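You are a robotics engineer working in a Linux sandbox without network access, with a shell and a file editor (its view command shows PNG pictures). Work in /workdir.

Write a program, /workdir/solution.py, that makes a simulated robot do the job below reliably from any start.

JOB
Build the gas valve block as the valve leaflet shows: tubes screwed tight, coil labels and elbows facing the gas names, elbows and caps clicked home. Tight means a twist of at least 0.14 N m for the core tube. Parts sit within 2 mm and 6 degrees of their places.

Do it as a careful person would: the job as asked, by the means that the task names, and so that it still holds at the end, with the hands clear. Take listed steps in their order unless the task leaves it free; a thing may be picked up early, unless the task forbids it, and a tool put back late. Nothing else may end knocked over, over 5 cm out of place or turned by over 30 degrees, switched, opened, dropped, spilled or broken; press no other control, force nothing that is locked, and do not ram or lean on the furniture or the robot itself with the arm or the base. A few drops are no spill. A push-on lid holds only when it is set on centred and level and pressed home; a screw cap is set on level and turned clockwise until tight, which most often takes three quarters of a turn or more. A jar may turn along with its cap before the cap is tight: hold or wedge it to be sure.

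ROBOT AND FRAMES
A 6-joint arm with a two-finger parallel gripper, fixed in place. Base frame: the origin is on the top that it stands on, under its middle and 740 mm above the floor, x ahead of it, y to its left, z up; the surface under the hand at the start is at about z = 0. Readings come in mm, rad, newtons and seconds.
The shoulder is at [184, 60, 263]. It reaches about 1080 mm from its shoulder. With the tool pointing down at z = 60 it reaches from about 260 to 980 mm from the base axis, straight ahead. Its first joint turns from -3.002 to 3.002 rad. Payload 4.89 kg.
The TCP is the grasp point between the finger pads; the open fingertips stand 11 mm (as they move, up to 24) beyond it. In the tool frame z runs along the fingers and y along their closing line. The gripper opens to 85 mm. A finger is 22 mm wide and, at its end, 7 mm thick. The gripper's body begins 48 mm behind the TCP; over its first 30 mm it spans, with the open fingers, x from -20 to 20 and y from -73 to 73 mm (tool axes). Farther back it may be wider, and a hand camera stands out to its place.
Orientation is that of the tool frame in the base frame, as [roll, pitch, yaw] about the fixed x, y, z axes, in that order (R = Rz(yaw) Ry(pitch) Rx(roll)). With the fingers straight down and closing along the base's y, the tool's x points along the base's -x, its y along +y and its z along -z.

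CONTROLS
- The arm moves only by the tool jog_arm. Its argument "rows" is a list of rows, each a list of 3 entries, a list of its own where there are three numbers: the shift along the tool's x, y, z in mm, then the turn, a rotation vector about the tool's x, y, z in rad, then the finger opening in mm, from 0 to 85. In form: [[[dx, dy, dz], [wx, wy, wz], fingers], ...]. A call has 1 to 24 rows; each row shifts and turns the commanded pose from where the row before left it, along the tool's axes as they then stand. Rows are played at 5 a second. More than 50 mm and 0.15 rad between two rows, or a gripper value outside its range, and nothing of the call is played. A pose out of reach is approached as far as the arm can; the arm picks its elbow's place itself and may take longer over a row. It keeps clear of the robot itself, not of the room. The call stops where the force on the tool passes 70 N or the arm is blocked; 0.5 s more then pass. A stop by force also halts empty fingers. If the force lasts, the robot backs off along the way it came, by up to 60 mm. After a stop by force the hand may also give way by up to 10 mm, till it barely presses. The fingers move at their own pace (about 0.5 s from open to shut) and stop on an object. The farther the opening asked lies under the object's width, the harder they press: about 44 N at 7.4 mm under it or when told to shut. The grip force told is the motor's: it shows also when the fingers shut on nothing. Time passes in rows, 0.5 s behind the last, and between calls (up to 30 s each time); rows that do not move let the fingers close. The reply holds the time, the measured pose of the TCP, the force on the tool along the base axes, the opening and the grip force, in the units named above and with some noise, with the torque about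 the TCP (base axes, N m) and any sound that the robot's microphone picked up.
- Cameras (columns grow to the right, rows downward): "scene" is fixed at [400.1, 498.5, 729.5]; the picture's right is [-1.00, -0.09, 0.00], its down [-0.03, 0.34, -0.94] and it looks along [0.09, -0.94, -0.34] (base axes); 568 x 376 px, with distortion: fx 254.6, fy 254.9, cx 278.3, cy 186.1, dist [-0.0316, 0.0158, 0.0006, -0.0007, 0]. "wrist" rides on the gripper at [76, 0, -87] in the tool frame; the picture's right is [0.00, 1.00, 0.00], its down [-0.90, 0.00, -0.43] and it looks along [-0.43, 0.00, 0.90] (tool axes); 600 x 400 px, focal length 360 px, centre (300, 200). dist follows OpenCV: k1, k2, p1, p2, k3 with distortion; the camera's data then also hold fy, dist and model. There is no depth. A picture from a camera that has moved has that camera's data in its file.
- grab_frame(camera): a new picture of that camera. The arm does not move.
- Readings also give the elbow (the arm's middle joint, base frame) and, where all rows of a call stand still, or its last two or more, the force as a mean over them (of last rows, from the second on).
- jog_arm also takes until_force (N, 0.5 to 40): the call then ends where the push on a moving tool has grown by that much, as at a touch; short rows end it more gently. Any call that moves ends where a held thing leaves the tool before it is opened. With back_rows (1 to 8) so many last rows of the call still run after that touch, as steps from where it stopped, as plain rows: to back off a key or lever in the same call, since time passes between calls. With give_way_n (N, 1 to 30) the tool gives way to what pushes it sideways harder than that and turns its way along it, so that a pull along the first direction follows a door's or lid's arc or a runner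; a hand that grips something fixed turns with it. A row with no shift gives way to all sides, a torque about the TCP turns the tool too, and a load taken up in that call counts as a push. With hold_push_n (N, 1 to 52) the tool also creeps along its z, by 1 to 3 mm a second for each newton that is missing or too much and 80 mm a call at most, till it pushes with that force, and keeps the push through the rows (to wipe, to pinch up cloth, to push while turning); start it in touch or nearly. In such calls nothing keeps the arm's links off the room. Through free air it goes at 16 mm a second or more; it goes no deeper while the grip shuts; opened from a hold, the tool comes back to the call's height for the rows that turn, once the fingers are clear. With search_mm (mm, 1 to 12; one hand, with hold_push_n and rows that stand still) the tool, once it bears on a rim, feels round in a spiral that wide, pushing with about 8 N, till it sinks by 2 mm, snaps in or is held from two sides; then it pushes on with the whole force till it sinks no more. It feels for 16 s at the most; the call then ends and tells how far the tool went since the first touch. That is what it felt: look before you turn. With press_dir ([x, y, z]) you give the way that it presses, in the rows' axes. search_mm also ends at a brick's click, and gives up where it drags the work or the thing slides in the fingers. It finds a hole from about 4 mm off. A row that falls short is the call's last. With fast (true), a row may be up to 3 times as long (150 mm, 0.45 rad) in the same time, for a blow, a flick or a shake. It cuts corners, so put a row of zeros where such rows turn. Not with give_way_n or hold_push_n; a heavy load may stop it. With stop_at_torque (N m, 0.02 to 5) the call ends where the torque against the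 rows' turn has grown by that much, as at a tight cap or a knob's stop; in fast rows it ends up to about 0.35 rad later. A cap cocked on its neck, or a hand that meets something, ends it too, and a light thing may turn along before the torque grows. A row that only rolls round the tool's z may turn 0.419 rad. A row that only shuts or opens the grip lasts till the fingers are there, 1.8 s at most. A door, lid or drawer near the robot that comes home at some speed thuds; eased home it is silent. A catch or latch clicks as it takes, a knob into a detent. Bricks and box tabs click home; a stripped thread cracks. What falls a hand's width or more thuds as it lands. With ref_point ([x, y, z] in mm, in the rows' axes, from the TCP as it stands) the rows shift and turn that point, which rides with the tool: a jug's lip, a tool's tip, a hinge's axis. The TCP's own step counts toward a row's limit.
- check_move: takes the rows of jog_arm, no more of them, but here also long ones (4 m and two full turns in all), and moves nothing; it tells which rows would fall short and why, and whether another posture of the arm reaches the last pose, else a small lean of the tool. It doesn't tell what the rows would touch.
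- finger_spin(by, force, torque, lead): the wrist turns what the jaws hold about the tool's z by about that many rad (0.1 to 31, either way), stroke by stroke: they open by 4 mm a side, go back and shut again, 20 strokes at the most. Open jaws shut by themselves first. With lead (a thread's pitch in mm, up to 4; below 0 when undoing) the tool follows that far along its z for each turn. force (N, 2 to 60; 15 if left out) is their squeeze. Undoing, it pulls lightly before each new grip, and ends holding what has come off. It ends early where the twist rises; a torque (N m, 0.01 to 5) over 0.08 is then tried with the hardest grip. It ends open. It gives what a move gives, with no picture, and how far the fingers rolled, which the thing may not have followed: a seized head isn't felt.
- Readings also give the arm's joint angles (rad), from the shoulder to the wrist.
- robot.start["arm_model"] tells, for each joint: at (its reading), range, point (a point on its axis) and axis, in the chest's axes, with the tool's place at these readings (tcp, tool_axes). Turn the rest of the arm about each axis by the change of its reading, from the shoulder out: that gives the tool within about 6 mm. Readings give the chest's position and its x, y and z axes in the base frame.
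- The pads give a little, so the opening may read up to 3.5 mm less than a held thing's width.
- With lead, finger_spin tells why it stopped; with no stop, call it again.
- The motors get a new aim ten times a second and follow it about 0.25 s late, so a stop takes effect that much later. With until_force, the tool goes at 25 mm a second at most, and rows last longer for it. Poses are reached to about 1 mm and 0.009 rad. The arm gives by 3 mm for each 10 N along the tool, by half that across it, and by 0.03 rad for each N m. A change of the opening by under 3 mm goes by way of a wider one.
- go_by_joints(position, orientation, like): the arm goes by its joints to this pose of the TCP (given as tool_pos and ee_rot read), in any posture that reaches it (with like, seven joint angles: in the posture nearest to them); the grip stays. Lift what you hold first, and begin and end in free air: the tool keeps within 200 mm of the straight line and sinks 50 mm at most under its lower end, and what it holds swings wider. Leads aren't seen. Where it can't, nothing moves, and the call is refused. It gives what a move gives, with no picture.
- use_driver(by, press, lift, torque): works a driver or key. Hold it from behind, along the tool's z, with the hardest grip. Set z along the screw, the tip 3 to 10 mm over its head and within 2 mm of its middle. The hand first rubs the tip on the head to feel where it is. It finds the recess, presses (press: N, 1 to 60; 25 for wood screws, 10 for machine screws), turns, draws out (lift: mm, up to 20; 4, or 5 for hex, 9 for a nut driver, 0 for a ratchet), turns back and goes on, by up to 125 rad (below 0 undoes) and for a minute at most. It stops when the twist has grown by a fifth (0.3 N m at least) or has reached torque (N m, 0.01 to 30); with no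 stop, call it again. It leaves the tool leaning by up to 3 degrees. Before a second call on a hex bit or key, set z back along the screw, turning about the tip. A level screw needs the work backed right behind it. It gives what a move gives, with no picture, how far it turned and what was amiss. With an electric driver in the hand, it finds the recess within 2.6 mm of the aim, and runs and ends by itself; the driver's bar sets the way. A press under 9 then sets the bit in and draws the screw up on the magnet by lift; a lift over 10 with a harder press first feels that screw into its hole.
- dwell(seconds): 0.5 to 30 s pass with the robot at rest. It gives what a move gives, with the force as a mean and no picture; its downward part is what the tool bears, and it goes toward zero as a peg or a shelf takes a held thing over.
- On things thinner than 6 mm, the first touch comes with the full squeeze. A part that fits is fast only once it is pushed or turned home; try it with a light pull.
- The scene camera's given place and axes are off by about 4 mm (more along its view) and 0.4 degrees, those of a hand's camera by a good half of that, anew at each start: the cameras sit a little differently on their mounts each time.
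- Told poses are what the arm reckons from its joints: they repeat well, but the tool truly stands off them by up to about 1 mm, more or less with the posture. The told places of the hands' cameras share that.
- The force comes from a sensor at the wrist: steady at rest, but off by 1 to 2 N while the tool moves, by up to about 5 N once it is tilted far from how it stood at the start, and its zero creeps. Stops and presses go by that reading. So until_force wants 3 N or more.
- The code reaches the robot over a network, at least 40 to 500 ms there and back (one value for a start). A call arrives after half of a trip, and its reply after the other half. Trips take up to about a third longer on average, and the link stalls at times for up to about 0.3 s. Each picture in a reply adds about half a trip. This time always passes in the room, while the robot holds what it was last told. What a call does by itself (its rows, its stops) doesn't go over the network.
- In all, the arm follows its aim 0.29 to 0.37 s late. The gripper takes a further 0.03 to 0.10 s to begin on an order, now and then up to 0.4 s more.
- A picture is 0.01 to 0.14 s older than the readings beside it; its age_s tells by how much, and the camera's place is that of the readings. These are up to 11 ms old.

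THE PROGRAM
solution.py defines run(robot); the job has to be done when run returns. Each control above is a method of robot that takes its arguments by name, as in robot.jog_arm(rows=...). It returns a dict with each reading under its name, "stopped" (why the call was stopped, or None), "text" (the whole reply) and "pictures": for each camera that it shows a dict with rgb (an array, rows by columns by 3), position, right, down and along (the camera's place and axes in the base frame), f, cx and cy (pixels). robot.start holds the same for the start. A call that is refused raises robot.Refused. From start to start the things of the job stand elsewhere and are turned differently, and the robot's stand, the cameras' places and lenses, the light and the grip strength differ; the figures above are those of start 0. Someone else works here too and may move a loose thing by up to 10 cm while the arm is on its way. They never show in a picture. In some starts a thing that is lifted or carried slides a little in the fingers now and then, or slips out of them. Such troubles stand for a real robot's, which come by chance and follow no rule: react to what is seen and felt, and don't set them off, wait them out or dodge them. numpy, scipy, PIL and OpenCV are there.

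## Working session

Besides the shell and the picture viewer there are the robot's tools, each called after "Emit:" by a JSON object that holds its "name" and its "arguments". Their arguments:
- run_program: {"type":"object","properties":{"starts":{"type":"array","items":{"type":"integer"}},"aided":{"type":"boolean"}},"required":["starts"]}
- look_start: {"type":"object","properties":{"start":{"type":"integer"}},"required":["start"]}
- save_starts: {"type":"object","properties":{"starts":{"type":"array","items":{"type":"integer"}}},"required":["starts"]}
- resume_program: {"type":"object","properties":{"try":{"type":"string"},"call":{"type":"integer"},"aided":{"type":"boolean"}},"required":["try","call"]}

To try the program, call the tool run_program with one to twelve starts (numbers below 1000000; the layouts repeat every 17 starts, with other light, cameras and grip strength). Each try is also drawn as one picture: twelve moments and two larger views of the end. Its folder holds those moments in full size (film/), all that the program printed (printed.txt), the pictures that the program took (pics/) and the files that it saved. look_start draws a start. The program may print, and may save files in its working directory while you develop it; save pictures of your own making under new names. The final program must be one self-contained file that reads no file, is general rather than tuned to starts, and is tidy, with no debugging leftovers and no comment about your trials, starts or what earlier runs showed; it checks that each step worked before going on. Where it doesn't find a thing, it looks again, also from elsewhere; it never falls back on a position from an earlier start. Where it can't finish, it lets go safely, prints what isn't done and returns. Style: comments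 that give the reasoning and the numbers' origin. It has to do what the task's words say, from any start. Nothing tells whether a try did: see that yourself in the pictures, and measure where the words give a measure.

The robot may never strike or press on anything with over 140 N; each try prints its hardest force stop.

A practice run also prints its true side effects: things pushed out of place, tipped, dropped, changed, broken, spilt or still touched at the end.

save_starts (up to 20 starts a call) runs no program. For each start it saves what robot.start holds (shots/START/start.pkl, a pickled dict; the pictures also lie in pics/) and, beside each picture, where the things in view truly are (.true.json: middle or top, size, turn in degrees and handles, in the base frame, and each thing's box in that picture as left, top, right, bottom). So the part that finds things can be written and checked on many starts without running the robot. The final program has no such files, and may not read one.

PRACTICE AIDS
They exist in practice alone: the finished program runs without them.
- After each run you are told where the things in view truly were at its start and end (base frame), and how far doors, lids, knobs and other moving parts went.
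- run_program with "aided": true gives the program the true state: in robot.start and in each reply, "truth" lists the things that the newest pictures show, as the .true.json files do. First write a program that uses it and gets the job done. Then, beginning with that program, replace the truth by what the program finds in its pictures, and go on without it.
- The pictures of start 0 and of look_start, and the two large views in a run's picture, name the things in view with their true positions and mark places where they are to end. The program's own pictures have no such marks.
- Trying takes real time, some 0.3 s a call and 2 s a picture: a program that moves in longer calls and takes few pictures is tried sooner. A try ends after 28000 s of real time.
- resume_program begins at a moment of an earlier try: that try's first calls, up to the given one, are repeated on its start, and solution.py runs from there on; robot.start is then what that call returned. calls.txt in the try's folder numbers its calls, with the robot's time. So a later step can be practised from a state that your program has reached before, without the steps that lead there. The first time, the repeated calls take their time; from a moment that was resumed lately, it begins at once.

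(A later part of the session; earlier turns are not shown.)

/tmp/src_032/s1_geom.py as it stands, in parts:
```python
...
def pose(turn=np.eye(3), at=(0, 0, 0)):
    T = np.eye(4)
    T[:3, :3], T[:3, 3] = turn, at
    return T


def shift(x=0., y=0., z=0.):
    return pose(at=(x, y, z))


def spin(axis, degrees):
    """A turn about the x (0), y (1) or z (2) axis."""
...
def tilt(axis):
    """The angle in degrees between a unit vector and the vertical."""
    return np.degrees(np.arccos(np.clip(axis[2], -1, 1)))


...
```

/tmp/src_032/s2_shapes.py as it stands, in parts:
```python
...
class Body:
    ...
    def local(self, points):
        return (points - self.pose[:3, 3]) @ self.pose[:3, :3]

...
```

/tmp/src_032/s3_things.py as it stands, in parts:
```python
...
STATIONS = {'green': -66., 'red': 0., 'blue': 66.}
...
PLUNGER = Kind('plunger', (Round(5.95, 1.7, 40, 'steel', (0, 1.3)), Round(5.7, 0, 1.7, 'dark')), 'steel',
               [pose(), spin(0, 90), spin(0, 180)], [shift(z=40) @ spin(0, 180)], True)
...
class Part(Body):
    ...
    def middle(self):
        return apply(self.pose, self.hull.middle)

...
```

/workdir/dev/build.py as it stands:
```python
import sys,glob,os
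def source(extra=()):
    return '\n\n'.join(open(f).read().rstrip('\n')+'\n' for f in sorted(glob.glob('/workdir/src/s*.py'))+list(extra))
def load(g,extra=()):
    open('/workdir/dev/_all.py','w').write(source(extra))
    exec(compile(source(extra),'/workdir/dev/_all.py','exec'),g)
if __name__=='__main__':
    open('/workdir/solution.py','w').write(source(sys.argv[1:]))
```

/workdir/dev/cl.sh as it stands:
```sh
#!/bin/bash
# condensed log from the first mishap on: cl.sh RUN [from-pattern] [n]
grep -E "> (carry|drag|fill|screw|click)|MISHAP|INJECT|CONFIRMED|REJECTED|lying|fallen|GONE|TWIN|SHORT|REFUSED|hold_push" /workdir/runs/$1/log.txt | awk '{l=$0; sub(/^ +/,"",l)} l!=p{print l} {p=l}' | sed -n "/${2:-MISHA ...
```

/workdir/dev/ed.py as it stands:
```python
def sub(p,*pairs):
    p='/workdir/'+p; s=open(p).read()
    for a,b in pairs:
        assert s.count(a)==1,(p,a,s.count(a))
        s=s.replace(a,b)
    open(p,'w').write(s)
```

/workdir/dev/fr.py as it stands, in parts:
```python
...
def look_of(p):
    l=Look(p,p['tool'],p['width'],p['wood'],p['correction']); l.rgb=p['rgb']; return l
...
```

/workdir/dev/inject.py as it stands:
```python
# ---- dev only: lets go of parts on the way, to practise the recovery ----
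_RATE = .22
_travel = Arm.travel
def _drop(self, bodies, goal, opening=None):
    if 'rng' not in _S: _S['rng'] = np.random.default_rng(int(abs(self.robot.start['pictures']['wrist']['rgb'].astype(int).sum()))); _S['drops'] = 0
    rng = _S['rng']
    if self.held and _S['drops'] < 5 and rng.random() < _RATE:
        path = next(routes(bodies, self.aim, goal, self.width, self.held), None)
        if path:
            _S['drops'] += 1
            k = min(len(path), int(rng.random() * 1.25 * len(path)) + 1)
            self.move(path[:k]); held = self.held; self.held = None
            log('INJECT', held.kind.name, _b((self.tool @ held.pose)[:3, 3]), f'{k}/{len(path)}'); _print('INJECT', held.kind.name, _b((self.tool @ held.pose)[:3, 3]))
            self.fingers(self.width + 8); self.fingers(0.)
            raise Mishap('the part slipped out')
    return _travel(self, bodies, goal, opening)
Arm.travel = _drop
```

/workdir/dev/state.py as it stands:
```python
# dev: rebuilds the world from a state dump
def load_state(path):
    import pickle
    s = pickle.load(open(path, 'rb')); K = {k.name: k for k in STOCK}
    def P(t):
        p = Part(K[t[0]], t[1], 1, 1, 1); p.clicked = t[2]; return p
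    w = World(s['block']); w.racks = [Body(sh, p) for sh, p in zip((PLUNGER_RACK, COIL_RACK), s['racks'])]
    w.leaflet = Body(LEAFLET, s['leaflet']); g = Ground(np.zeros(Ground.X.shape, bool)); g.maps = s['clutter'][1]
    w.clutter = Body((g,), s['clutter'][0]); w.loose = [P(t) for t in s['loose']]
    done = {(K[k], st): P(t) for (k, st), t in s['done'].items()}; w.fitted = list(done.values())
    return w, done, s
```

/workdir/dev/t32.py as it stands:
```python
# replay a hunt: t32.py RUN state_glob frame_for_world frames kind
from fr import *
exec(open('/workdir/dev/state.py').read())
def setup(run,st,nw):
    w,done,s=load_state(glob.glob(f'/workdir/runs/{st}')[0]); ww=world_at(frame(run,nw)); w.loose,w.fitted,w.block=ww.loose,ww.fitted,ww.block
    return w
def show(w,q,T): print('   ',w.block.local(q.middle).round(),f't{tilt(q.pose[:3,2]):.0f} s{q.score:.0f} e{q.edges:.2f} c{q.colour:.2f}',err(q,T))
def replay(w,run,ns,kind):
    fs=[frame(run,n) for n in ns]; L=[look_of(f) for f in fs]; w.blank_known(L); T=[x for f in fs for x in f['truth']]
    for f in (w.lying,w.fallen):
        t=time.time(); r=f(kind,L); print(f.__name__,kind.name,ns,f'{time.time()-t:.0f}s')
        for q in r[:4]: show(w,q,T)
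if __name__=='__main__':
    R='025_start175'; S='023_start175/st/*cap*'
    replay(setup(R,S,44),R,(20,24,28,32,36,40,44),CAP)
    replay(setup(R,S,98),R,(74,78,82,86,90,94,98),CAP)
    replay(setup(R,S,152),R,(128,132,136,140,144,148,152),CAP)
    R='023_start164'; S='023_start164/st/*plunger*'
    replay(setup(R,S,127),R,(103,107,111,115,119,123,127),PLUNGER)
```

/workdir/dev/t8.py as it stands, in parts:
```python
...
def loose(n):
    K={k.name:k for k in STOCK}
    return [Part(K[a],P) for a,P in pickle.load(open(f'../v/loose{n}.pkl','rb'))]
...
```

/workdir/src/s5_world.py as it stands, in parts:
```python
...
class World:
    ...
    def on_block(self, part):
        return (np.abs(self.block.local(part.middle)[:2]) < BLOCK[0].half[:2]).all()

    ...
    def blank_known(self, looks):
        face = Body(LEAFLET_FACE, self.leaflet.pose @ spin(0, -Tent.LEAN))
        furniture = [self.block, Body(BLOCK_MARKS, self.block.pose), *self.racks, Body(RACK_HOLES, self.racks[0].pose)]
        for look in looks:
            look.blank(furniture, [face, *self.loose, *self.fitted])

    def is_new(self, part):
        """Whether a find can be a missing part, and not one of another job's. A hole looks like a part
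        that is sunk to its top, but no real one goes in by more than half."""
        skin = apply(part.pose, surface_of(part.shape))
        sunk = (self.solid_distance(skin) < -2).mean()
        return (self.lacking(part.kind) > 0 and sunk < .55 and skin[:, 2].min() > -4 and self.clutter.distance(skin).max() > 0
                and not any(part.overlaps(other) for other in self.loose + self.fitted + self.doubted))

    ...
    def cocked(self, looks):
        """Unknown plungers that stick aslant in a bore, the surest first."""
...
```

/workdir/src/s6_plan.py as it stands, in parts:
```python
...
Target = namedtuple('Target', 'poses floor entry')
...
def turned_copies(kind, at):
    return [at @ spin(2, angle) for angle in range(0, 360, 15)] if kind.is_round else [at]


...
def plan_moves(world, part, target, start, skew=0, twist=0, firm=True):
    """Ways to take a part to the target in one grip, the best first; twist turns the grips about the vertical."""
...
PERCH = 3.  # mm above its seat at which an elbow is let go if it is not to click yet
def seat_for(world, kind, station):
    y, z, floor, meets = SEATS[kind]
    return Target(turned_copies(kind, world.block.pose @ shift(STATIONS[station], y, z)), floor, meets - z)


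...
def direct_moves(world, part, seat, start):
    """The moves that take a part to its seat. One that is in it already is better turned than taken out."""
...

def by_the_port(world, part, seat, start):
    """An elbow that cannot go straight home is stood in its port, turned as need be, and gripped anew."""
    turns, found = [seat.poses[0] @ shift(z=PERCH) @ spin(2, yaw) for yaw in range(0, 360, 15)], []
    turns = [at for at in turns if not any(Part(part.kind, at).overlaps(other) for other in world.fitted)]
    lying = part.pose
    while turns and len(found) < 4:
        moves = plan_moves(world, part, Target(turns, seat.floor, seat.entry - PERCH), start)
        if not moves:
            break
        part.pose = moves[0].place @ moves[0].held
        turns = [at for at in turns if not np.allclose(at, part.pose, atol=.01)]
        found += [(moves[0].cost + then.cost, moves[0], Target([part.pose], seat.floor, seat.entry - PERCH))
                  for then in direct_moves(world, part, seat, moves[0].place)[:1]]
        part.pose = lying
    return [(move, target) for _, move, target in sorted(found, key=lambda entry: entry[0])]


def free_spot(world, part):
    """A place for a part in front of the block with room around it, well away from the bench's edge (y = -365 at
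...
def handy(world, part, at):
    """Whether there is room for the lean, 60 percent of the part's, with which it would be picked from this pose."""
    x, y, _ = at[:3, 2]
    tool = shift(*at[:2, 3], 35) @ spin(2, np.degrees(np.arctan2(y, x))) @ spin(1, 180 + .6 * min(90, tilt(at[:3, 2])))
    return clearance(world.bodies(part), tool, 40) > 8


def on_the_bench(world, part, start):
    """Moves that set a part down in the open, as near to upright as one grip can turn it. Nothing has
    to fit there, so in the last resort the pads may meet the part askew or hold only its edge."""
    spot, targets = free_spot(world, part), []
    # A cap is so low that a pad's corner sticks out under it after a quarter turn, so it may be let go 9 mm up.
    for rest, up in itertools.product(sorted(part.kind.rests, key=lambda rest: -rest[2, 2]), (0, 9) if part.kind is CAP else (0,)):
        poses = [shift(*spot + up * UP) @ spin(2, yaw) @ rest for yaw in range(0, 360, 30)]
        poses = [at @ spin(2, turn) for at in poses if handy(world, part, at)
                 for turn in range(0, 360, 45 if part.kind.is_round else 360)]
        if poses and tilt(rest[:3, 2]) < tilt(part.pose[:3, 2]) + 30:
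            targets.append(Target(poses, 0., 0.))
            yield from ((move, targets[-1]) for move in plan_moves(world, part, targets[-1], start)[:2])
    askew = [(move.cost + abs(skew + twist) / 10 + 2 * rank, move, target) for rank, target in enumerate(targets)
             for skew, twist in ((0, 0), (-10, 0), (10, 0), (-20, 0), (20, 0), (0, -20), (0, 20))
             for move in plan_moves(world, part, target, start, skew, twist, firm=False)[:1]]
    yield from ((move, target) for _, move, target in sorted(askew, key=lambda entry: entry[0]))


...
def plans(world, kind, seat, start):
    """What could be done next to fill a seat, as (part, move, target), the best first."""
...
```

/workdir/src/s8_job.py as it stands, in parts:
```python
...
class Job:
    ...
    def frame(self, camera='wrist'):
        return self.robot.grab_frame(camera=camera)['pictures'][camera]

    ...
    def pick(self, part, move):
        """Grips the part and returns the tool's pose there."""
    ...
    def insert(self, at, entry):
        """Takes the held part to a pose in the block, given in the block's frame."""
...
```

```bash
cd /workdir; bash dev/cl.sh 032_start181 INJECT 70 170; echo; bash dev/cl.sh 032_start180 INJECT 30 170; ls runs/032_start180/st runs/032_start181/st
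```

```text
INJECT plunger [-162.4 -214.7   64.9] 1/9
! MISHAP the part slipped out
lying plunger 7 cpu 0: <plunger [-180.6 -197.1    5.9] t90> e0.69 c0.71 [err [ 1.9 -0.9 -0.1] tilt 90/90]
CONFIRMED <plunger [-180.4 -197.3    5.9] t90> e0.73 c0.74 [err [ 1.3 -0.8 -0.1] tilt 90/90]
> carry <plunger [-326.2 -114.9   -0.1] t0> <move c4.5 w12 o28 lean 15/15> <target [-0. 20. 27.]> True
INJECT plunger [-266.6 -118.7  103.5] 3/12
! MISHAP the part slipped out
lying plunger 7 cpu 0: <plunger [-266.4 -126.9    5.9] t90> e0.67 c0.74 [err [ 1.1 -2.  -0.1] tilt 90/90]
CONFIRMED <plunger [-267.  -126.9    5.9] t90> e0.66 c0.78 [err [ 1.1 -0.8 -0.1] tilt 90/90]
> carry <plunger [-179.6 -197.     5.9] t90> <move c7.0 w12 o28 lean 0/0> <target [  41.  -271.     5.9]> False
recheck <plunger [-179.7 -197.8    5.9] t90> moved 0.8 e0.02 c0.00 [err [-75.2 -74.4  -0.1] tilt 90/90] GONE
! MISHAP the part is not where it was
lying plunger 7 cpu 0: <plunger [-280.5 -223.     5.9] t90> e0.72 c0.78 [err [ 1.4 -0.3 -0.1] tilt 90/90]
CONFIRMED <plunger [-280.7 -223.1    5.9] t90> e0.69 c0.74 [err [ 1.9 -0.9 -0.1] tilt 90/90]
> carry <plunger [-266.8 -126.2    5.9] t90> <move c10.6 w12 o28 lean 15/15> <target [  41.  -271.     5.9]> False
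> carry <plunger [  57.4 -281.5    5.9] t90> <move c7.0 w12 o28 lean 0/0> <target [ 300.  -281.9    5.9]> False
recheck <plunger [  58.2 -281.2    5.9] t90> moved 0.8 e0.35 c0.54 [err [ 1.2  2.3 -0. ] tilt 90/90] GONE
! MISHAP the part is not where it was
lying plunger 7 cpu 0: <plunger [  61.9 -281.3    5.9] t90> e0.65 c0.71 [err [ 1.1 -2.7 -0.1] tilt 90/90]
CONFIRMED <plunger [  61.6 -281.2    5.9] t90> e0.73 c0.73 [err [ 1.2 -1.5 -0.1] tilt 90/90]
> carry <plunger [  61.6 -281.2    5.9] t90> <move c7.1 w12 o28 lean 0/0> <target [ 300.  -281.9    5.9]> False
> carry <plunger [-280.8 -223.2    5.9] t90> <move c9.3 w40 o56 lean 15/0> <target [  41.  -271.     5.9]> False
> carry <plunger [  77.9 -272.7    5.9] t90> <move c13.8 w12 o28 lean 60/30> <target [-200. -260.    0.]> False
> carry <plunger [-199.8 -259.2   -0.1] t0> <move c3.2 w12 o28 lean 0/0> <target [ 0. 20. 27.]> True
INJECT plunger [-29.9  -1.4  58. ] 8/9
! MISHAP the part slipped out
lying plunger 7 cpu 1: <plunger [-29.4 -51.3   7.9] t0> e0.74 c0.67 [err [ 1.1 -1.5 -1. ] tilt 0/0]
CONFIRMED <plunger [-29.  -51.5   7.9] t0> e0.65 c0.54 [err [ 1.  -1.9 -1. ] tilt 0/0]
> carry <plunger [-29.  -51.5   7.9] t0> <move c5.8 w12 o28 lean 0/0> <target [ 0. 20. 27.]> True
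#408 t552 jog 3 {'hold_push_n': 10, 'search_mm': 3, 'press_dir': [0.0019999986666669333, 0.001592649731182057, 0.9999967317307429]} -> [-0.  12.2 70.5] F[0.4 0.3 1.6] w12
> fill plunger blue
> carry <plunger [ 298.8 -281.9    6. ] t90> <move c7.0 w12 o28 lean 0/0> <target [  41.  -271.     5.9]> False
> carry <plunger [  60.7 -281.7    6. ] t90> <move c6.9 w12 o28 lean 0/0> <target [ 300.  -281.9    5.9]> False
> carry <plunger [ 300.5 -281.9    6. ] t90> <move c6.9 w12 o28 lean 0/0> <target [  41.  -271.     5.9]> False
> carry <plunger [  59.9 -281.9    6. ] t90> <move c6.9 w12 o28 lean 0/0> <target [ 300.  -281.9    5.9]> False
> carry <plunger [ 300.5 -282.1    6. ] t90> <move c7.0 w12 o28 lean 0/0> <target [  41.  -271.     5.9]> False
> carry <plunger [  70.8 -280.3    6. ] t90> <move c6.9 w12 o28 lean 0/0> <target [ 300.  -281.9    5.9]> False
> carry <plunger [ 310.1 -279.2    5.9] t90> <move c14.4 w12 o28 lean 60/30> <target [66. 20. 27.]> True
recheck <plunger [ 311.7 -278.9    5.9] t90> moved 1.7 e0.55 c0.56 [err [ 2.3 -2.7 -0. ] tilt 90/90] TWIN <plunger [ 291.3 -244.3    5.9] t90>[err [ 2.6 -2.8 -0. ] tilt 9
! MISHAP the part lies otherwise than it seemed
> carry <plunger [ 292.5 -244.3    3.3] t89> <move c9.1 w40 o56 lean 1/0> <target [  41.  -271.     5.9]> False
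recheck <plunger [ 292.5 -244.7    3.3] t89> moved 0.4 e0.70 c0.56 [err [ 1.7 -2.5 -2.3] tilt 89/90] TWIN <plunger [ 310.3 -280.8    4. ] t91>[err [ 1.2 -2.2 -2.3] tilt 9
! MISHAP the part lies otherwise than it seemed
> carry <plunger [ 311.7 -279.5    4. ] t91> <move c9.1 w40 o56 lean 1/0> <target [  41.  -271.     5.9]> False
> carry <plunger [  70.5 -278.2    5.9] t90> <move c7.2 w12 o28 lean 0/0> <target [ 300.  -281.9    5.9]> False
recheck <plunger [ 310.4 -280.     5.9] t90> moved 1.3 e0.35 c0.51 [err [-1.7  3.1 -0. ] tilt 90/90] GONE
! MISHAP the part does not stand where it was put
lying plunger 7 cpu 0: <plunger [ 314.6 -277.1    5.9] t90> e0.62 c0.73 [err [ 1.9 -2.5 -0.1] tilt 90/90]
CONFIRMED <plunger [ 313.8 -277.2    5.9] t90> e0.72 c0.68 [err [ 1.4 -0.9 -0.1] tilt 90/90]
> carry <plunger [ 313.8 -277.2    5.9] t90> <move c14.9 w12 o28 lean 60/30> <target [66. 20. 27.]> True
#636 t892 jog 3 {'hold_push_n': 10, 'search_mm': 3, 'press_dir': [0.5012130046737978, -0.0031088024775606515, 0.865318357191744]} -> [81.3  4.5 70.8] F[0.5 0.3 7.7] w11.6
> fill plunger blue
! MISHAP a part cannot be made to sit right

INJECT plunger [-64.9  20.4  58.7] 7/7
! MISHAP the part slipped out
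lying plunger 7 cpu 1:
fallen plunger 7 cpu 16: <plunger [ 65.9 -21.4  44.5] t7> e0.49 c0.64 [err [ -42.6 -139.    14.3] tilt 7/46]
REJECTED
lying plunger 22 cpu 2:
fallen plunger 22 cpu 18: <plunger [-93.2  30.6  49. ] t90> e0.47 c0.99 [err [-180.9 -181.    28.9] tilt 90/0]
REJECTED
lying plunger 31 cpu 3: <plunger [ 510.  -386.6    0. ] t0> e0.57 c0.98 [err [-591.3 -765.4    0. ] tilt 0/0]
CONFIRMED <plunger [ 510.  -386.6    0. ] t0> e0.57 c0.98 [err [-591.3 -765.4    0. ] tilt 0/0]
> carry <plunger [-150.1 -180.7    0. ] t0> <move c3.2 w12 o28 lean 0/0> <target [-66.  20.  27.]> True
! MISHAP the part does not go in
> carry <plunger [-148.4 -180.7   -0.2] t0> <move c3.2 w12 o28 lean 0/0> <target [-66.  20.  27.]> True
#279 t399 jog 3 {'hold_push_n': 10, 'search_mm': 3, 'press_dir': [0.029995500202495657, -0.0015919362764248313, 0.9995487660472067]} -> [-62.   16.5  86.1] F[-0.7  0.2  1
#286 t424 jog 3 {'hold_push_n': 10, 'search_mm': 3, 'press_dir': [0.28403516672720874, 0.0034446786570093285, 0.9588076753192979]} -> [-54.6   9.5  85.3] F[ 4.3 -3.9  9.3
! MISHAP the part does not go in
recheck <plunger [-151.2 -177.7   -1.8] t25> moved 5.7 e0.34 c0.60 [err [-1.5 -6.2 10.4] tilt 25/90] GONE
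lying plunger 7 cpu 0: <plunger [-146.1 -180.2    6. ] t90> e0.74 c0.82 [err [-201.1   91.8  -43.1] tilt 90/38]
CONFIRMED <plunger [-146.2 -180.5    6. ] t90> e0.74 c0.78 [err [-0.1 -0.2 -0.1] tilt 90/90]
> carry <plunger [-255.5  203.     0. ] t0> <move c6.8 w12 o28 lean 30/30> <target [-66.  20.  27.]> True
! MISHAP the part does not go in
INJECT plunger [-253.8  218.1   65.4] 12/12
! MISHAP the part slipped out
lying plunger 7 cpu 0: <plunger [-263.8  199.7    6. ] t90> e0.78 c0.88 [err [-0.2 -0.2 -0.1] tilt 90/90]
CONFIRMED <plunger [-264.   199.6    6. ] t90> e0.81 c0.88 [err [-0.2 -0.1 -0.1] tilt 90/90]
> carry <plunger [-146.2 -180.5    6. ] t90> <move c7.6 w12 o28 lean 0/0> <target [   1.  -271.     5.9]> False
> carry <plunger [  41.5 -259.5    6. ] t90> <move c13.6 w12 o28 lean 60/30> <target [-140. -260.    0.]> False
INJECT plunger [-143.3 -258.9   24.9] 14/15
! MISHAP the part slipped out
lying plunger 7 cpu 0: <plunger [-132.3 -259.7    6. ] t90> e0.73 c0.80 [err [-289.    39.1  -43.1] tilt 90/45]
runs/032_start180/st:
0070_plunger_green.pkl

runs/032_start181/st:
0070_plunger_green.pkl
```

```bash
cd /workdir; cat dev/fr.py; cat dev/t36.py; grep -nE "> carry|grab" runs/032_start181/log.txt | sed -n '/fill plunger blue/,$p' | head -5; grep -nE -A12 "> carry <plunger \[  60.7" runs/032_start181/log.txt | cut -c1-170
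```

```text
import sys,os; sys.path.insert(0,'/workdir/dev')
import build,pickle,glob,time
build.load(globals())
np.set_printoptions(precision=2,suppress=True,linewidth=200,legacy='1.25')
K={k.name:k for k in STOCK}
NAME={'coil':'valve coil','plunger':'valve plunger','cap':'coil cap','core tube':'core tube',**{c+' elbow':c+' hose elbow' for c in STATIONS}}
def frame(run,n): return pickle.load(open(glob.glob(f'/workdir/runs/{run}*/fr/{n:04d}.pkl')[0],'rb'))
def frames(run): return (dict(pickle.load(open(f,'rb')),run=f.split('/')[3]) for f in sorted(glob.glob(f'/workdir/runs/{run}*/fr/*.pkl')))
def look_of(p):
    l=Look(p,p['tool'],p['width'],p['wood'],p['correction']); l.rgb=p['rgb']; return l
def world_at(p):
    w=World(p['block'])
    for name,at,fitted in p['parts']: (w.fitted if fitted else w.loose).append(Part(K[name],at))
    return w
def overlay(l,items,k=2):
    im=cv2.resize(l.rgb[...,::-1],None,fx=k,fy=k,interpolation=cv2.INTER_CUBIC)
    for shape,at,*rest in items:
        pts,_=outline(shape,at,l,*rest)
        for q in (l.project(apply(at,pts))+.5)*k: cv2.circle(im,tuple(q.astype(int)),1,(0,0,255),-1)
    return im

def world_full(run,p):
    w=world_at(p); f=f'/workdir/v/map_{run}.pkl'
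    if not os.path.exists(f):
        fs=[q for q in frames(run) if q['wood'] is not None][:12]
        for q in fs: q['correction']=p['correction']
        w.map_bench([look_of(q) for q in fs])
        pickle.dump(([r.pose for r in w.racks],w.leaflet.pose,w.clutter.shape[0].maps),open(f,'wb'))
    r,l,m=pickle.load(open(f,'rb')); g=Ground(np.zeros((2,2),bool)) if 0 else Ground.__new__(Ground); g.maps=m
    w.racks=[Body(PLUNGER_RACK,r[0]),Body(COIL_RACK,r[1])]; w.leaflet=Body(LEAFLET,l); w.clutter=Body((g,),w.block.pose)
    return w
def err(part,truth):
    c=[x for x in truth if x['name']==NAME[part.kind.name]]
    if not c: return 'none'
    x=min(c,key=lambda x:np.linalg.norm(part.middle-x['centre']))
    return f"err {(part.middle-x['centre']).round(1)} tilt {tilt(part.pose[:3,2]):.0f}/{x['tilt']}"
from t10 import *
import collections
# random drops: can the planner get the part home?
def state(n,stage,rng):
    w=world_of(n); k=rng.integers(3); steps=[s for st in STAGES[:stage] for s in st]+STAGES[stage][:k]
    for kind,st in steps:
        w.loose.remove(next(p for p in w.loose if p.kind is kind))
        w.fitted.append(Part(kind,seat_for(w,kind,st).poses[0]@shift(z=-3*(kind is TUBE))))
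    kind,st=STAGES[stage][k]
    src=next(p for p in w.loose if p.kind is kind); w.loose.remove(src)
    rest=[p for p in w.loose if p.kind is kind]
    return w,kind,st,src,rest
def drop(w,kind,st,src,rng):
    seat=seat_for(w,kind,st).poses[0][:3,3]
    for _ in range(500):
        u=rng.choice([0,rng.random(),1],p=[0,0,1])
        p=src.middle*(1-u)+seat*u+rng.normal(0,25,3); p[2]=0
        r=rng.integers(len(kind.rests)); at=shift(p[0],p[1],max(w.floors(p)[:1+0] if 0 else [h for h in w.floors(p) if h!=19-6.8][-1:]))@spin(2,rng.random()*360)@kind.rests[r]
        part=Part(kind,at); pts=apply(at,surface_of(kind.shape))
        if min(b.distance(pts).min() for b in (STAND,*w.bodies()))>-.3:
            if kind.is_round and abs(at[2,2])<.5 and rng.random()<.6:   # rolls till it meets something
                d=unit(cross(at[:3,2],UP))*rng.choice([-1,1])
                for s in range(80):
                    if min(b.distance(pts+d).min() for b in (STAND,*w.bodies()))<-.3 or at[2,3]>18: break
                    pts=pts+d; at=shift(*d)@at
                part=Part(kind,at)
            return part,r
def chain(w,kind,st):
    now=w.block.pose@view_pose((0,0,43),300,-90,25); seat=seat_for(w,kind,st); out=[]; tried=[]
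    for k in range(7):
        o=fresh_plan(plans(w,kind,seat,now),tried)
        if not o: return False,out+['NONE']
        p,m,tg=o; tried.append(m.pick); now=m.place@shift(z=-HOVER)
        if not tg:
            p.pose=shift(*(m.place-m.pick)[:3,3])@p.pose; out.append(f'drag c{m.cost:.0f} to {w.block.local(p.middle).round()}'); continue
        p.pose=m.place@m.held
        if not tg.entry:
            p.pose=min(tg.poses,key=lambda a:np.abs(a-p.pose).sum()); z=apply(p.pose,p.kind.skin)[:,2].min(); p.pose=shift(z=-z)@p.pose
            if z>3: out.append('^')
        out.append(f"{'' if p.kind is kind else 'other '}{'seat' if tg is seat else 'port' if tg.entry else 'bench'} c{m.cost:.0f} w{m.width:.0f} l{tilt(-m.pick[:3,2]):.0f}/{tilt(-m.place[:3,2]):.0f} t{tilt(p.pose[:3,2]):.0f}")
        if tg is seat: return True,out
    return False,out
if __name__=='__main__':
  stats=collections.Counter()
  for seed in (range(int(sys.argv[1]),int(sys.argv[2])) if len(sys.argv)==3 else map(int,sys.argv[1].split(','))):
    rng=np.random.default_rng(seed); n=ALL[rng.integers(len(ALL))]
    w,kind,st,src,rest=state(n,seed%5,rng); d=drop(w,kind,st,src,rng)
    if not d: continue
    part,r=d
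    for q in rest:
        w.loose.remove(q)
    w.loose.append(part); where=w.block.local(part.middle).round(); t0=time.time(); tl=tilt(part.pose[:3,2]); rad=np.hypot(*part.middle[:2])
    near=min(b.distance(apply(part.pose,surface_of(kind.shape))+[0,0,1.5]).min() for b in w.bodies(part))
    ok,out=chain(w,kind,st); stats[kind.name.split()[-1],ok]+=1
    if not ok or len(out)>3 or len(sys.argv)==2: print(seed,n,'OK  ' if ok else 'FAIL',kind.name,st,f't{tl:.0f}',where,f'r{rad:.0f} near {near:.0f}',f'{time.time()-t0:.0f}s',*out,sep=' | ',flush=True)
  print(sorted(stats.items()))
569:    > carry <plunger [  60.7 -281.7    6. ] t90> <move c6.9 w12 o28 lean 0/0> <target [ 300.  -281.9    5.9]> False
570-      > pick <plunger [  60.7 -281.7    6. ] t90> <move c6.9 w12 o28 lean 0/0>
571-        > approach <plunger [  60.7 -281.7    6. ] t90> <move c6.9 w12 o28 lean 0/0>
572-          #428 t581 jog 1  -> [  60.7 -263.6   87.8] F[-0.3  0.3 -0.2] w19.6  
573-          #429 t583 jog 3  -> [  60.5 -263.8   86.6] F[-0.7 -0.2 -0.1] w27.6  
574-          #430 grab wrist
575-          recheck <plunger [  60.7 -282.1    6. ] t90> moved 0.3 e0.76 c0.82 [err [ 1.2 -1.5 -0. ] tilt 90/90] 
576-          #431 t584 jog 3  -> [  61.9 -264.4   87.7] F[-0.4 -0.4 -0.4] w27.6  
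577-          = [  60.6 -264.    27.4] 
578-        #432 t587 jog 3 {'until_force': 6.0} -> [  61.4 -264.1   27.8] F[ 0.4 -1.1 -0.1] w27.6  
579-        #433 t589 jog 2  -> [  61.5 -264.1   27.8] F[ 0.3 -0.5  0.7] w11.6  
580-        = [  60.6 -264.    27.4] 
581-      #434 t591 jog 6  -> [  61.4 -264.2   82.4] F[-0.2 -0.3 -0.5] w11.6  
```

```bash
cd /workdir/dev; export OMP_NUM_THREADS=1; cat > t40.py <<'EOF'
from t32 import *
R='032_start181'
w=setup(R,R+'/st/*plunger*',430)
p=[q for q in w.loose if q.kind is PLUNGER][0]
now=frame(R,430)['tool']
print(w.block.local(p.middle),p.middle,np.hypot(*p.middle[:2]),p.pose[:3,2], w.block.local(np.zeros(3)))
seat=seat_for(w,PLUNGER,'blue')
print('direct',len(direct_moves(w,p,seat,now)))
spot=free_spot(w,p); print('spot',w.block.local(spot),spot)
for yaw in range(0,360,30):
    old=p.pose; p.pose=shift(*p.middle)@spin(2,yaw)@shift(*-p.middle)@old
    t=time.time()
    tg=Target(turned_copies(PLUNGER,shift(*spot))[::3],0.,0.)
    ms=plan_moves(w,p,tg,now); ds=direct_moves(w,p,seat,now)
    print(yaw,handy(w,p,p.pose),[(round(m.cost,1),round(tilt(-m.pick[:3,2]))) for m in ms[:2]],[(round(m.cost,1),round(tilt(-m.pick[:3,2]))) for m in ds[:2]],f'{time.time()-t:.1f}')
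    p.pose=old
for m,tg in itertools.islice(on_the_bench(w,p,now),4):
    at=m.place@m.held
    print(round(m.cost,1),w.block.local(at[:3,3]),tilt(at[:3,2]),at[:3,2])
EOF
python t40.py
```

```text
[  60.75 -261.73    5.92] [-23.45 588.37   5.98] 588.8365697561743 [ 1. -0. -0.] [ 649.08 -237.39   -0.06]
direct 0
spot [  60. -200.    0.] [ 38.28 589.02   0.06]
0 True [] [] 0.2
30 True [] [] 0.1
60 True [(13.6, 60), (13.6, 60)] [(14.7, 60)] 0.3
90 True [] [] 0.2
120 True [(13.5, 60), (13.6, 60)] [(14.8, 60)] 0.3
150 True [(13.6, 60), (15.1, 60)] [(14.7, 60)] 0.2
180 False [(14.4, 30)] [] 0.2
210 True [(13.9, 60), (13.9, 60)] [(15.0, 60)] 0.3
240 True [(14.3, 30)] [] 0.2
270 False [(14.3, 30)] [] 0.1
300 True [] [] 0.1
330 True [(15.3, 30), (16.9, 60)] [] 0.3
7.1 [  79.02 -210.94    5.94] 90.0 [0.5  0.87 0.  ]
7.8 [  79.02 -210.94    5.94] 90.0 [0.5  0.87 0.  ]
7.1 [  79.02 -210.94    5.94] 90.0 [0.5  0.87 0.  ]
7.1 [  79.02 -210.94    5.94] 90.0 [0.5  0.87 0.  ]
```

```bash
cd /workdir; export OMP_NUM_THREADS=1; cat > /tmp/e2.py <<'EOF'
import sys; sys.path.insert(0,'/workdir/dev')
from ed import sub
sub('src/s6_plan.py',
("""def by_the_port(world, part, seat, start):
""","""def moves_from(world, part, at, target, start):
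    \"\"\"The moves that would take a part on to the target if it stood at this pose.\"\"\"
    lying, part.pose = part.pose, at
    moves = direct_moves(world, part, target, start)
    part.pose = lying
    return moves


def by_the_port(world, part, seat, start):
"""),
("""    lying = part.pose
    while turns and""","""    while turns and"""),
("""        part.pose = moves[0].place @ moves[0].held
        turns = [at for at in turns if not np.allclose(at, part.pose, atol=.01)]
        found += [(moves[0].cost + then.cost, moves[0], Target([part.pose], seat.floor, seat.entry - PERCH))
                  for then in direct_moves(world, part, seat, moves[0].place)[:1]]
        part.pose = lying
""","""        stood = moves[0].place @ moves[0].held
        turns = [at for at in turns if not np.allclose(at, stood, atol=.01)]
        found += [(moves[0].cost + then.cost, moves[0], Target([stood], seat.floor, seat.entry - PERCH))
                  for then in moves_from(world, part, stood, seat, moves[0].place)[:1]]
"""),
("""    spot, targets = free_spot(world, part), []
""","""    spot, targets = free_spot(world, part), []

    def target_of(poses):
        return Target([at @ spin(2, turn) for at in poses for turn in range(0, 360, 45 if part.kind.is_round else 360)], 0., 0.)

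"""),
("""        poses = [at @ spin(2, turn) for at in poses if handy(world, part, at)
                 for turn in range(0, 360, 45 if part.kind.is_round else 360)]
        if poses and tilt(rest[:3, 2]) < tilt(part.pose[:3, 2]) + 30:
            targets.append(Target(poses, 0., 0.))
            yield from ((move, targets[-1]) for move in plan_moves(world, part, targets[-1], start)[:2])
""","""        poses = [at for at in poses if handy(world, part, at)]
        if poses and tilt(rest[:3, 2]) < tilt(part.pose[:3, 2]) + 30:
            targets.append(target_of(poses))
            moves = plan_moves(world, part, targets[-1], start)
            if moves and len(targets) > 1:
                # If it has to be laid on its side, then best so that one more move can stand it up.
                onward = [at for at in poses if moves_from(world, part, at, targets[0], start)]
                moves = onward and plan_moves(world, part, target_of(onward), start) or moves
            yield from ((move, targets[-1]) for move in moves[:2])
"""))
EOF
python /tmp/e2.py; cd dev; python t40.py | tail -4; cat > t41.py <<'EOF'
from t38 import *
def go3(R,ns):
    w=setup(R,R+'/st/*plunger*',ns[-1]); fs=[frame(R,n) for n in ns]; L=[look_of(f) for f in fs]; T=[x for f in fs for x in f['truth'] or []][::-1]
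    w.loose=[p for p in w.loose if not w.on_block(p)]; w.fitted=[p for p in w.fitted if not R.endswith('181') or w.block.local(p.middle)[0]<30]; w.blank_known(L); t=time.time()
    r=w.cocked(L); print(R,ns,f'{time.time()-t:.0f}s')
    for q in r: show(w,q,T); print(w.is_new(q))
    if r:
        w.loose.append(r[0]); st=min(STATIONS,key=lambda s:abs(STATIONS[s]-w.block.local(r[0].middle)[0]))
        p,m,tg=next(plans(w,PLUNGER,seat_for(w,PLUNGER,st),fs[-1]['tool'])); print(p is r[0],m.cost,tilt(-m.pick[:3,2]),tilt(-m.place[:3,2]),tg.entry)
go3('032_start180',(85,89,93,97,101,105,109)); go3('032_start181',(643,647)); go3('032_start180',(173,177,181))
EOF
python t41.py
```

```text
7.1 [  79.02 -210.94    5.94] 90.0 [0.5  0.87 0.  ]
7.8 [  79.02 -210.94    5.94] 90.0 [0.5  0.87 0.  ]
7.1 [  79.02 -210.94    5.94] 90.0 [0.5  0.87 0.  ]
7.1 [  79.02 -210.94    5.94] 90.0 [0.5  0.87 0.  ]
032_start180 (85, 89, 93, 97, 101, 105, 109) 4s
    [-74.  20.  50.] t50 s22 e0.43 c0.99 err [ 0.8 -0.9  0.4] tilt 50/46
True
True 5.978393669959408 20.187745852730767 30.00000000000003 16
032_start181 (643, 647) 2s
    [-62.  20.  48.] t7 s0 e0.31 c0.00 err [ 0.6 -5.   1.4] tilt 7/0
False
    [70. 20. 47.] t11 s12 e0.30 c0.98 err [ 2.3 -2.8 -0.6] tilt 11/11
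True
True 10.001303680014475 29.54576205470494 35.53134776280418 0.0
032_start180 (173, 177, 181) 4s
    [-74.  20.  51.] t49 s34 e0.63 c0.99 err [ 0.3 -0.7  0.7] tilt 49/46
True
True 6.005369489295537 19.540242247449726 30.00000000000003 16
```

```bash
cd /workdir/dev; python build.py trace.py inject.py; python -m pyflakes ../solution.py 2>/dev/null | head
```

```text
(no output)
```

Emit:
{"name": "run_program", "arguments": {"starts": [185,186,188,197,198,194], "aided": true}}

```text
start 185: the program ran to its end; ended at 1633 s after 783 calls; force stops 0; side effects: valve tube1 was dropped, not set down; valve tube0 was dropped, not set down; picture: runs/033_start185/film.png
truly, at the start (base frame, mm): valve plunger middle [194.0, 664.0, 20.0], turned 0.0 degrees; valve coil middle [387.0, 250.0, 17.0], turned -69.0 degrees; valve plunger middle [125.0, 624.0, 20.0], turned -53.0 degrees; valve coil middle [143.0, 496.0, 17.0], turned -42.0 degrees; valve plunger middle [126.0, 735.0, 20.0], turned -5.0 degrees; valve coil middle [227.0, 200.0, 17.0], turned -92.0 degrees; core tube middle [189.0, 978.0, 30.0], turned -52.0 degrees; coil cap middle [412.0, 328.0, 6.0], turned -148.0 degrees; green hose elbow middle [115.0, 596.0, 8.0], turned 135.0 degrees; core tube middle [139.0, 882.0, 30.0], turned 55.0 degrees; coil cap middle [407.0, 500.0, 6.0], turned -114.0 degrees; red hose elbow middle [174.0, 681.0, 8.0], turned 119.0 degrees; core tube middle [390.0, 681.0, 30.0], turned 78.0 degrees; coil cap middle [191.0, 555.0, 6.0], turned -137.0 degrees; blue hose elbow middle [41.0, 708.0, 9.0], turned -139.0 degrees; red guide post middle [386.0, 112.0, 43.0], turned -90.0 degrees
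truly, at the end (base frame, mm): valve coil middle [313.0, 599.0, 72.0], turned -90.0 degrees; valve coil middle [313.0, 666.0, 72.0], turned -91.0 degrees; valve coil middle [313.0, 534.0, 72.0], turned -90.0 degrees; core tube middle [307.0, 534.0, 67.0], turned 87.0 degrees; coil cap middle [308.0, 666.0, 96.0], turned -119.0 degrees; green hose elbow middle [257.0, 666.0, 46.0], turned -89.0 degrees; core tube middle [308.0, 600.0, 67.0], turned 7.0 degrees; coil cap middle [307.0, 534.0, 96.0], turned -98.0 degrees; red hose elbow middle [257.0, 600.0, 46.0], turned -91.0 degrees; core tube middle [308.0, 666.0, 67.0], turned 81.0 degrees; coil cap middle [308.0, 600.0, 96.0], turned -142.0 degrees; blue hose elbow middle [257.0, 534.0, 46.0], turned -90.0 degrees; gas manifold middle [290.0, 600.0, 22.0], turned -90.0 degrees; coil rack middle [259.0, 351.0, 8.0], turned -90.0 degrees; plunger rack middle [283.0, 847.0, 10.0], turned -91.0 degrees; valve leaflet middle [551.0, 496.0, 133.0], turned -88.0 degrees
INJECT plunger [-61.9 -17.5  62.8]
plunger, green station: the part slipped out
INJECT plunger [-64.1 -94.5  62.4]
plunger, red station: the part slipped out
INJECT core tube [-118.7   -4.   175.3]
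core tube, red station: the part slipped out
INJECT core tube [-173.7   16.6  173.8]
core tube, red station: the part slipped out
INJECT core tube [ 223.8 -205.4  154.2]
core tube, blue station: the part slipped out
The valve block is built.
calls 783 cpu 130 MB 354

start 186: the program ran to its end; ended at 1278 s after 686 calls; force stops 0; side effects: none; picture: runs/033_start186/film.png
truly, at the start (base frame, mm): valve plunger middle [433.0, -498.0, 20.0], turned 6.0 degrees; valve coil middle [368.0, -520.0, 17.0], turned -116.0 degrees; valve plunger middle [342.0, -562.0, 20.0], turned 23.0 degrees; valve coil middle [105.0, -318.0, 20.0], turned -180.0 degrees; valve plunger middle [98.0, -603.0, 20.0], turned -146.0 degrees; valve coil middle [-8.0, -501.0, 17.0], turned 66.0 degrees; core tube middle [429.0, -888.0, 30.0], turned 47.0 degrees; coil cap middle [186.0, -315.0, 6.0], turned 1.0 degrees; green hose elbow middle [541.0, -689.0, 16.0], turned -50.0 degrees; core tube middle [235.0, -741.0, 30.0], turned -28.0 degrees; coil cap middle [-131.0, -380.0, 6.0], turned 82.0 degrees; red hose elbow middle [226.0, -897.0, 8.0], turned -45.0 degrees; core tube middle [205.0, -674.0, 30.0], turned -78.0 degrees; coil cap middle [16.0, -303.0, 11.0], turned -124.0 degrees; blue hose elbow middle [509.0, -816.0, 9.0], turned -158.0 degrees; gas manifold middle [219.0, -559.0, 22.0], turned 135.0 degrees
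truly, at the end (base frame, mm): valve coil middle [249.0, -621.0, 72.0], turned 135.0 degrees; valve coil middle [203.0, -575.0, 72.0], turned 135.0 degrees; valve coil middle [156.0, -528.0, 72.0], turned 135.0 degrees; core tube middle [160.0, -524.0, 67.0], turned 42.0 degrees; coil cap middle [253.0, -618.0, 96.0], turned 14.0 degrees; green hose elbow middle [289.0, -582.0, 46.0], turned 134.0 degrees; core tube middle [206.0, -571.0, 67.0], turned -27.0 degrees; coil cap middle [160.0, -524.0, 96.0], turned 123.0 degrees; red hose elbow middle [242.0, -535.0, 46.0], turned 135.0 degrees; core tube middle [253.0, -618.0, 67.0], turned -62.0 degrees; coil cap middle [206.0, -571.0, 96.0], turned 1.0 degrees; blue hose elbow middle [195.0, -489.0, 46.0], turned 136.0 degrees; gas manifold middle [219.0, -558.0, 22.0], turned 135.0 degrees; coil rack middle [53.0, -393.0, 8.0], turned 135.0 degrees; plunger rack middle [386.0, -725.0, 10.0], turned 135.0 degrees; valve leaflet middle [14.0, -728.0, 133.0], turned 135.0 degrees
INJECT coil [ -0.1  20.2 111.6]
coil, red station: the part slipped out
INJECT coil [ 66.   20.5 112.2]
coil, blue station: the part slipped out
coil, blue station: it does not sit right
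INJECT cap [ 80.4  31.6 130.3]
cap, red station: the part slipped out
cap, red station: the part lies otherwise than it seemed
cap, red station: the part lies otherwise than it seemed
INJECT cap [ 66.5  19.4 111.5]
cap, blue station: the part slipped out
The valve block is built.
calls 686 cpu 99 MB 333

start 188: the program ran to its end; ended at 1272 s after 684 calls; force stops 0; side effects: none; picture: runs/033_start188/film.png
truly, at the start (base frame, mm): valve plunger middle [448.0, 857.0, 20.0], turned -64.0 degrees; valve coil middle [118.0, 427.0, 17.0], turned 63.0 degrees; valve plunger middle [385.0, 819.0, 20.0], turned -49.0 degrees; valve coil middle [410.0, 329.0, 17.0], turned 102.0 degrees; valve plunger middle [183.0, 583.0, 20.0], turned -96.0 degrees; valve coil middle [181.0, 501.0, 17.0], turned -141.0 degrees; core tube middle [383.0, 604.0, 30.0], turned 3.0 degrees; coil cap middle [341.0, 136.0, 6.0], turned 179.0 degrees; green hose elbow middle [426.0, 944.0, 8.0], turned -16.0 degrees; core tube middle [153.0, 648.0, 30.0], turned -132.0 degrees; coil cap middle [406.0, 269.0, 6.0], turned 130.0 degrees; red hose elbow middle [448.0, 734.0, 8.0], turned 67.0 degrees; core tube middle [412.0, 699.0, 30.0], turned 23.0 degrees; coil cap middle [151.0, 242.0, 6.0], turned -62.0 degrees; blue hose elbow middle [262.0, 892.0, 9.0], turned -47.0 degrees; valve leaflet middle [564.0, 508.0, 133.0], turned -91.0 degrees
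truly, at the end (base frame, mm): valve coil middle [313.0, 549.0, 72.0], turned -90.0 degrees; valve coil middle [313.0, 483.0, 72.0], turned -89.0 degrees; valve coil middle [313.0, 616.0, 72.0], turned -90.0 degrees; core tube middle [308.0, 616.0, 67.0], turned 18.0 degrees; coil cap middle [307.0, 550.0, 96.0], turned -130.0 degrees; green hose elbow middle [257.0, 616.0, 46.0], turned -91.0 degrees; core tube middle [307.0, 484.0, 67.0], turned -159.0 degrees; coil cap middle [308.0, 616.0, 96.0], turned 165.0 degrees; red hose elbow middle [257.0, 550.0, 46.0], turned -89.0 degrees; core tube middle [307.0, 550.0, 67.0], turned 36.0 degrees; coil cap middle [307.0, 484.0, 96.0], turned -44.0 degrees; blue hose elbow middle [257.0, 484.0, 46.0], turned -92.0 degrees; gas manifold middle [289.0, 550.0, 22.0], turned -90.0 degrees; coil rack middle [290.0, 315.0, 8.0], turned -90.0 degrees; plunger rack middle [253.0, 779.0, 10.0], turned -93.0 degrees; valve leaflet middle [564.0, 508.0, 133.0], turned -91.0 degrees
INJECT core tube [-54.3  94.8  79.1]
core tube, green station: the part slipped out
INJECT red elbow [  0.4 -22.6  81. ]
red elbow, red station: the part slipped out
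INJECT blue elbow [-248.7  -27.2  129.7]
blue elbow, blue station: the part slipped out
coil, red station: the part is not between the fingers
The valve block is built.
calls 684 cpu 92 MB 358

start 197: the program ran to its end; ended at 1551 s after 778 calls; force stops 0; side effects: none; picture: runs/033_start197/film.png
truly, at the start (base frame, mm): valve plunger middle [492.0, 805.0, 20.0], turned 68.0 degrees; valve coil middle [294.0, 268.0, 22.0], turned -48.0 degrees; valve plunger middle [178.0, 750.0, 20.0], turned -163.0 degrees; valve coil middle [158.0, 421.0, 17.0], turned 112.0 degrees; valve plunger middle [108.0, 699.0, 20.0], turned -144.0 degrees; valve coil middle [400.0, 449.0, 17.0], turned 99.0 degrees; core tube middle [439.0, 795.0, 30.0], turned -136.0 degrees; coil cap middle [185.0, 283.0, 6.0], turned 46.0 degrees; green hose elbow middle [385.0, 661.0, 8.0], turned -169.0 degrees; core tube middle [396.0, 549.0, 30.0], turned -67.0 degrees; coil cap middle [366.0, 314.0, 11.0], turned -161.0 degrees; red hose elbow middle [173.0, 624.0, 8.0], turned 38.0 degrees; core tube middle [434.0, 894.0, 30.0], turned 24.0 degrees; coil cap middle [152.0, 499.0, 6.0], turned -178.0 degrees; blue hose elbow middle [154.0, 582.0, 9.0], turned -69.0 degrees; gas manifold middle [290.0, 550.0, 22.0], turned -90.0 degrees
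truly, at the end (base frame, mm): valve coil middle [312.0, 483.0, 72.0], turned -90.0 degrees; valve coil middle [312.0, 549.0, 72.0], turned -90.0 degrees; valve coil middle [313.0, 616.0, 72.0], turned -90.0 degrees; core tube middle [307.0, 549.0, 67.0], turned -124.0 degrees; coil cap middle [307.0, 615.0, 96.0], turned 62.0 degrees; green hose elbow middle [257.0, 616.0, 46.0], turned -90.0 degrees; core tube middle [307.0, 615.0, 67.0], turned -52.0 degrees; coil cap middle [307.0, 483.0, 96.0], turned -146.0 degrees; red hose elbow middle [257.0, 550.0, 46.0], turned -90.0 degrees; core tube middle [307.0, 483.0, 67.0], turned 25.0 degrees; coil cap middle [307.0, 549.0, 96.0], turned -151.0 degrees; blue hose elbow middle [256.0, 484.0, 46.0], turned -91.0 degrees; gas manifold middle [289.0, 550.0, 22.0], turned -90.0 degrees; coil rack middle [295.0, 306.0, 8.0], turned -90.0 degrees; plunger rack middle [290.0, 785.0, 10.0], turned -90.0 degrees; valve leaflet middle [542.0, 542.0, 133.0], turned -89.0 degrees
INJECT red elbow [ -93.5 -127.7   95.3]
red elbow, red station: the part slipped out
INJECT red elbow [  0.3 -21.3  81.3]
red elbow, red station: the part slipped out
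INJECT blue elbow [ 66.2 -21.8  81.1]
blue elbow, blue station: the part slipped out
INJECT blue elbow [ 65.2 -22.4  81. ]
blue elbow, blue station: the part slipped out
INJECT blue elbow [ 65.2 -22.4  80.8]
blue elbow, blue station: the part slipped out
The valve block is built.
calls 778 cpu 117 MB 338

start 198: the program ran to its end; ended at 1769 s after 876 calls; force stops 0; side effects: none; picture: runs/033_start198/film.png
truly, at the start (base frame, mm): valve plunger middle [134.0, 906.0, 20.0], turned -42.0 degrees; valve coil middle [59.0, 477.0, 17.0], turned 166.0 degrees; valve plunger middle [23.0, 813.0, 20.0], turned 64.0 degrees; valve coil middle [109.0, 630.0, 17.0], turned 109.0 degrees; valve plunger middle [123.0, 977.0, 20.0], turned 65.0 degrees; valve coil middle [119.0, 306.0, 17.0], turned -110.0 degrees; core tube middle [142.0, 846.0, 30.0], turned 50.0 degrees; coil cap middle [122.0, 511.0, 6.0], turned 92.0 degrees; green hose elbow middle [57.0, 738.0, 8.0], turned -32.0 degrees; core tube middle [117.0, 565.0, 30.0], turned -159.0 degrees; coil cap middle [365.0, 602.0, 6.0], turned -165.0 degrees; red hose elbow middle [449.0, 897.0, 8.0], turned -59.0 degrees; core tube middle [347.0, 776.0, 30.0], turned -47.0 degrees; coil cap middle [274.0, 237.0, 6.0], turned -90.0 degrees; blue hose elbow middle [408.0, 941.0, 9.0], turned -7.0 degrees; gas manifold middle [240.0, 650.0, 22.0], turned -90.0 degrees
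truly, at the end (base frame, mm): valve coil middle [263.0, 650.0, 72.0], turned -90.0 degrees; valve coil middle [263.0, 716.0, 72.0], turned -90.0 degrees; valve coil middle [263.0, 584.0, 72.0], turned -90.0 degrees; core tube middle [257.0, 583.0, 67.0], turned 26.0 degrees; coil cap middle [258.0, 715.0, 96.0], turned 81.0 degrees; green hose elbow middle [207.0, 715.0, 46.0], turned -90.0 degrees; core tube middle [257.0, 649.0, 67.0], turned -156.0 degrees; coil cap middle [257.0, 583.0, 96.0], turned -162.0 degrees; red hose elbow middle [207.0, 650.0, 46.0], turned -90.0 degrees; core tube middle [258.0, 715.0, 67.0], turned -40.0 degrees; coil cap middle [257.0, 649.0, 96.0], turned -53.0 degrees; blue hose elbow middle [207.0, 583.0, 46.0], turned -89.0 degrees; gas manifold middle [239.0, 649.0, 22.0], turned -90.0 degrees; coil rack middle [293.0, 406.0, 8.0], turned -93.0 degrees; plunger rack middle [255.0, 876.0, 10.0], turned -92.0 degrees; valve leaflet middle [503.0, 640.0, 133.0], turned -92.0 degrees
INJECT plunger [-313.9 -114.9   71.7]
plunger, blue station: the part slipped out
INJECT plunger [ -72.4 -157.1   95.1]
plunger, blue station: the part slipped out
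INJECT plunger [69.6 22.8 62.3]
plunger, blue station: the part slipped out
plunger, blue station: the part is not between the fingers
INJECT plunger [66.3 20.9 58.8]
plunger, blue station: the part slipped out
red elbow, red station: the part is not between the fingers
red elbow, red station: the part slipped out
INJECT red elbow [-219.4 -200.6   33.1]
red elbow, red station: the part slipped out
The valve block is built.
calls 876 cpu 166 MB 412

start 194: the program ran to its end; ended at 1516 s after 745 calls; force stops 0; side effects: none; picture: runs/033_start194/film.png
truly, at the start (base frame, mm): valve coil middle [367.0, -346.0, 22.0], turned 39.0 degrees; valve plunger middle [583.0, -336.0, 20.0], turned -92.0 degrees; valve coil middle [309.0, -261.0, 22.0], turned 59.0 degrees; valve plunger middle [718.0, -348.0, 20.0], turned -52.0 degrees; valve coil middle [387.0, -121.0, 17.0], turned -94.0 degrees; core tube middle [908.0, -284.0, 30.0], turned 37.0 degrees; coil cap middle [485.0, -78.0, 6.0], turned -41.0 degrees; green hose elbow middle [646.0, -345.0, 8.0], turned -23.0 degrees; core tube middle [680.0, -123.0, 30.0], turned -60.0 degrees; coil cap middle [320.0, -117.0, 6.0], turned -37.0 degrees; red hose elbow middle [512.0, -108.0, 8.0], turned -140.0 degrees; core tube middle [786.0, -111.0, 30.0], turned -37.0 degrees; coil cap middle [242.0, -249.0, 11.0], turned -180.0 degrees; blue hose elbow middle [508.0, -339.0, 9.0], turned -172.0 degrees
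truly, at the end (base frame, mm): valve coil middle [616.0, -264.0, 72.0], turned 180.0 degrees; valve coil middle [484.0, -263.0, 72.0], turned -180.0 degrees; valve coil middle [550.0, -263.0, 72.0], turned 180.0 degrees; core tube middle [484.0, -258.0, 67.0], turned 25.0 degrees; coil cap middle [616.0, -258.0, 96.0], turned -62.0 degrees; green hose elbow middle [616.0, -208.0, 46.0], turned -179.0 degrees; core tube middle [616.0, -258.0, 67.0], turned -67.0 degrees; coil cap middle [484.0, -258.0, 96.0], turned -34.0 degrees; red hose elbow middle [550.0, -208.0, 46.0], turned 179.0 degrees; core tube middle [550.0, -258.0, 67.0], turned -43.0 degrees; coil cap middle [550.0, -258.0, 96.0], turned -140.0 degrees; blue hose elbow middle [484.0, -207.0, 46.0], turned -179.0 degrees; gas manifold middle [550.0, -240.0, 22.0], turned 180.0 degrees; coil rack middle [309.0, -267.0, 8.0], turned -180.0 degrees; plunger rack middle [785.0, -240.0, 10.0], turned -180.0 degrees; valve leaflet middle [578.0, -490.0, 133.0], turned -178.0 degrees
INJECT plunger [-65.7  19.3  64.8]
plunger, green station: the part slipped out
INJECT green elbow [ -82.4 -199.2   31.3]
green elbow, green station: the part slipped out
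INJECT green elbow [-65.8 -31.3  90.4]
green elbow, green station: the part slipped out
INJECT red elbow [   2.4 -159.    54.9]
red elbow, red station: the part slipped out
INJECT coil [236.2  25.5 109.5]
coil, blue station: the part slipped out
The valve block is built.
calls 745 cpu 100 MB 366
```

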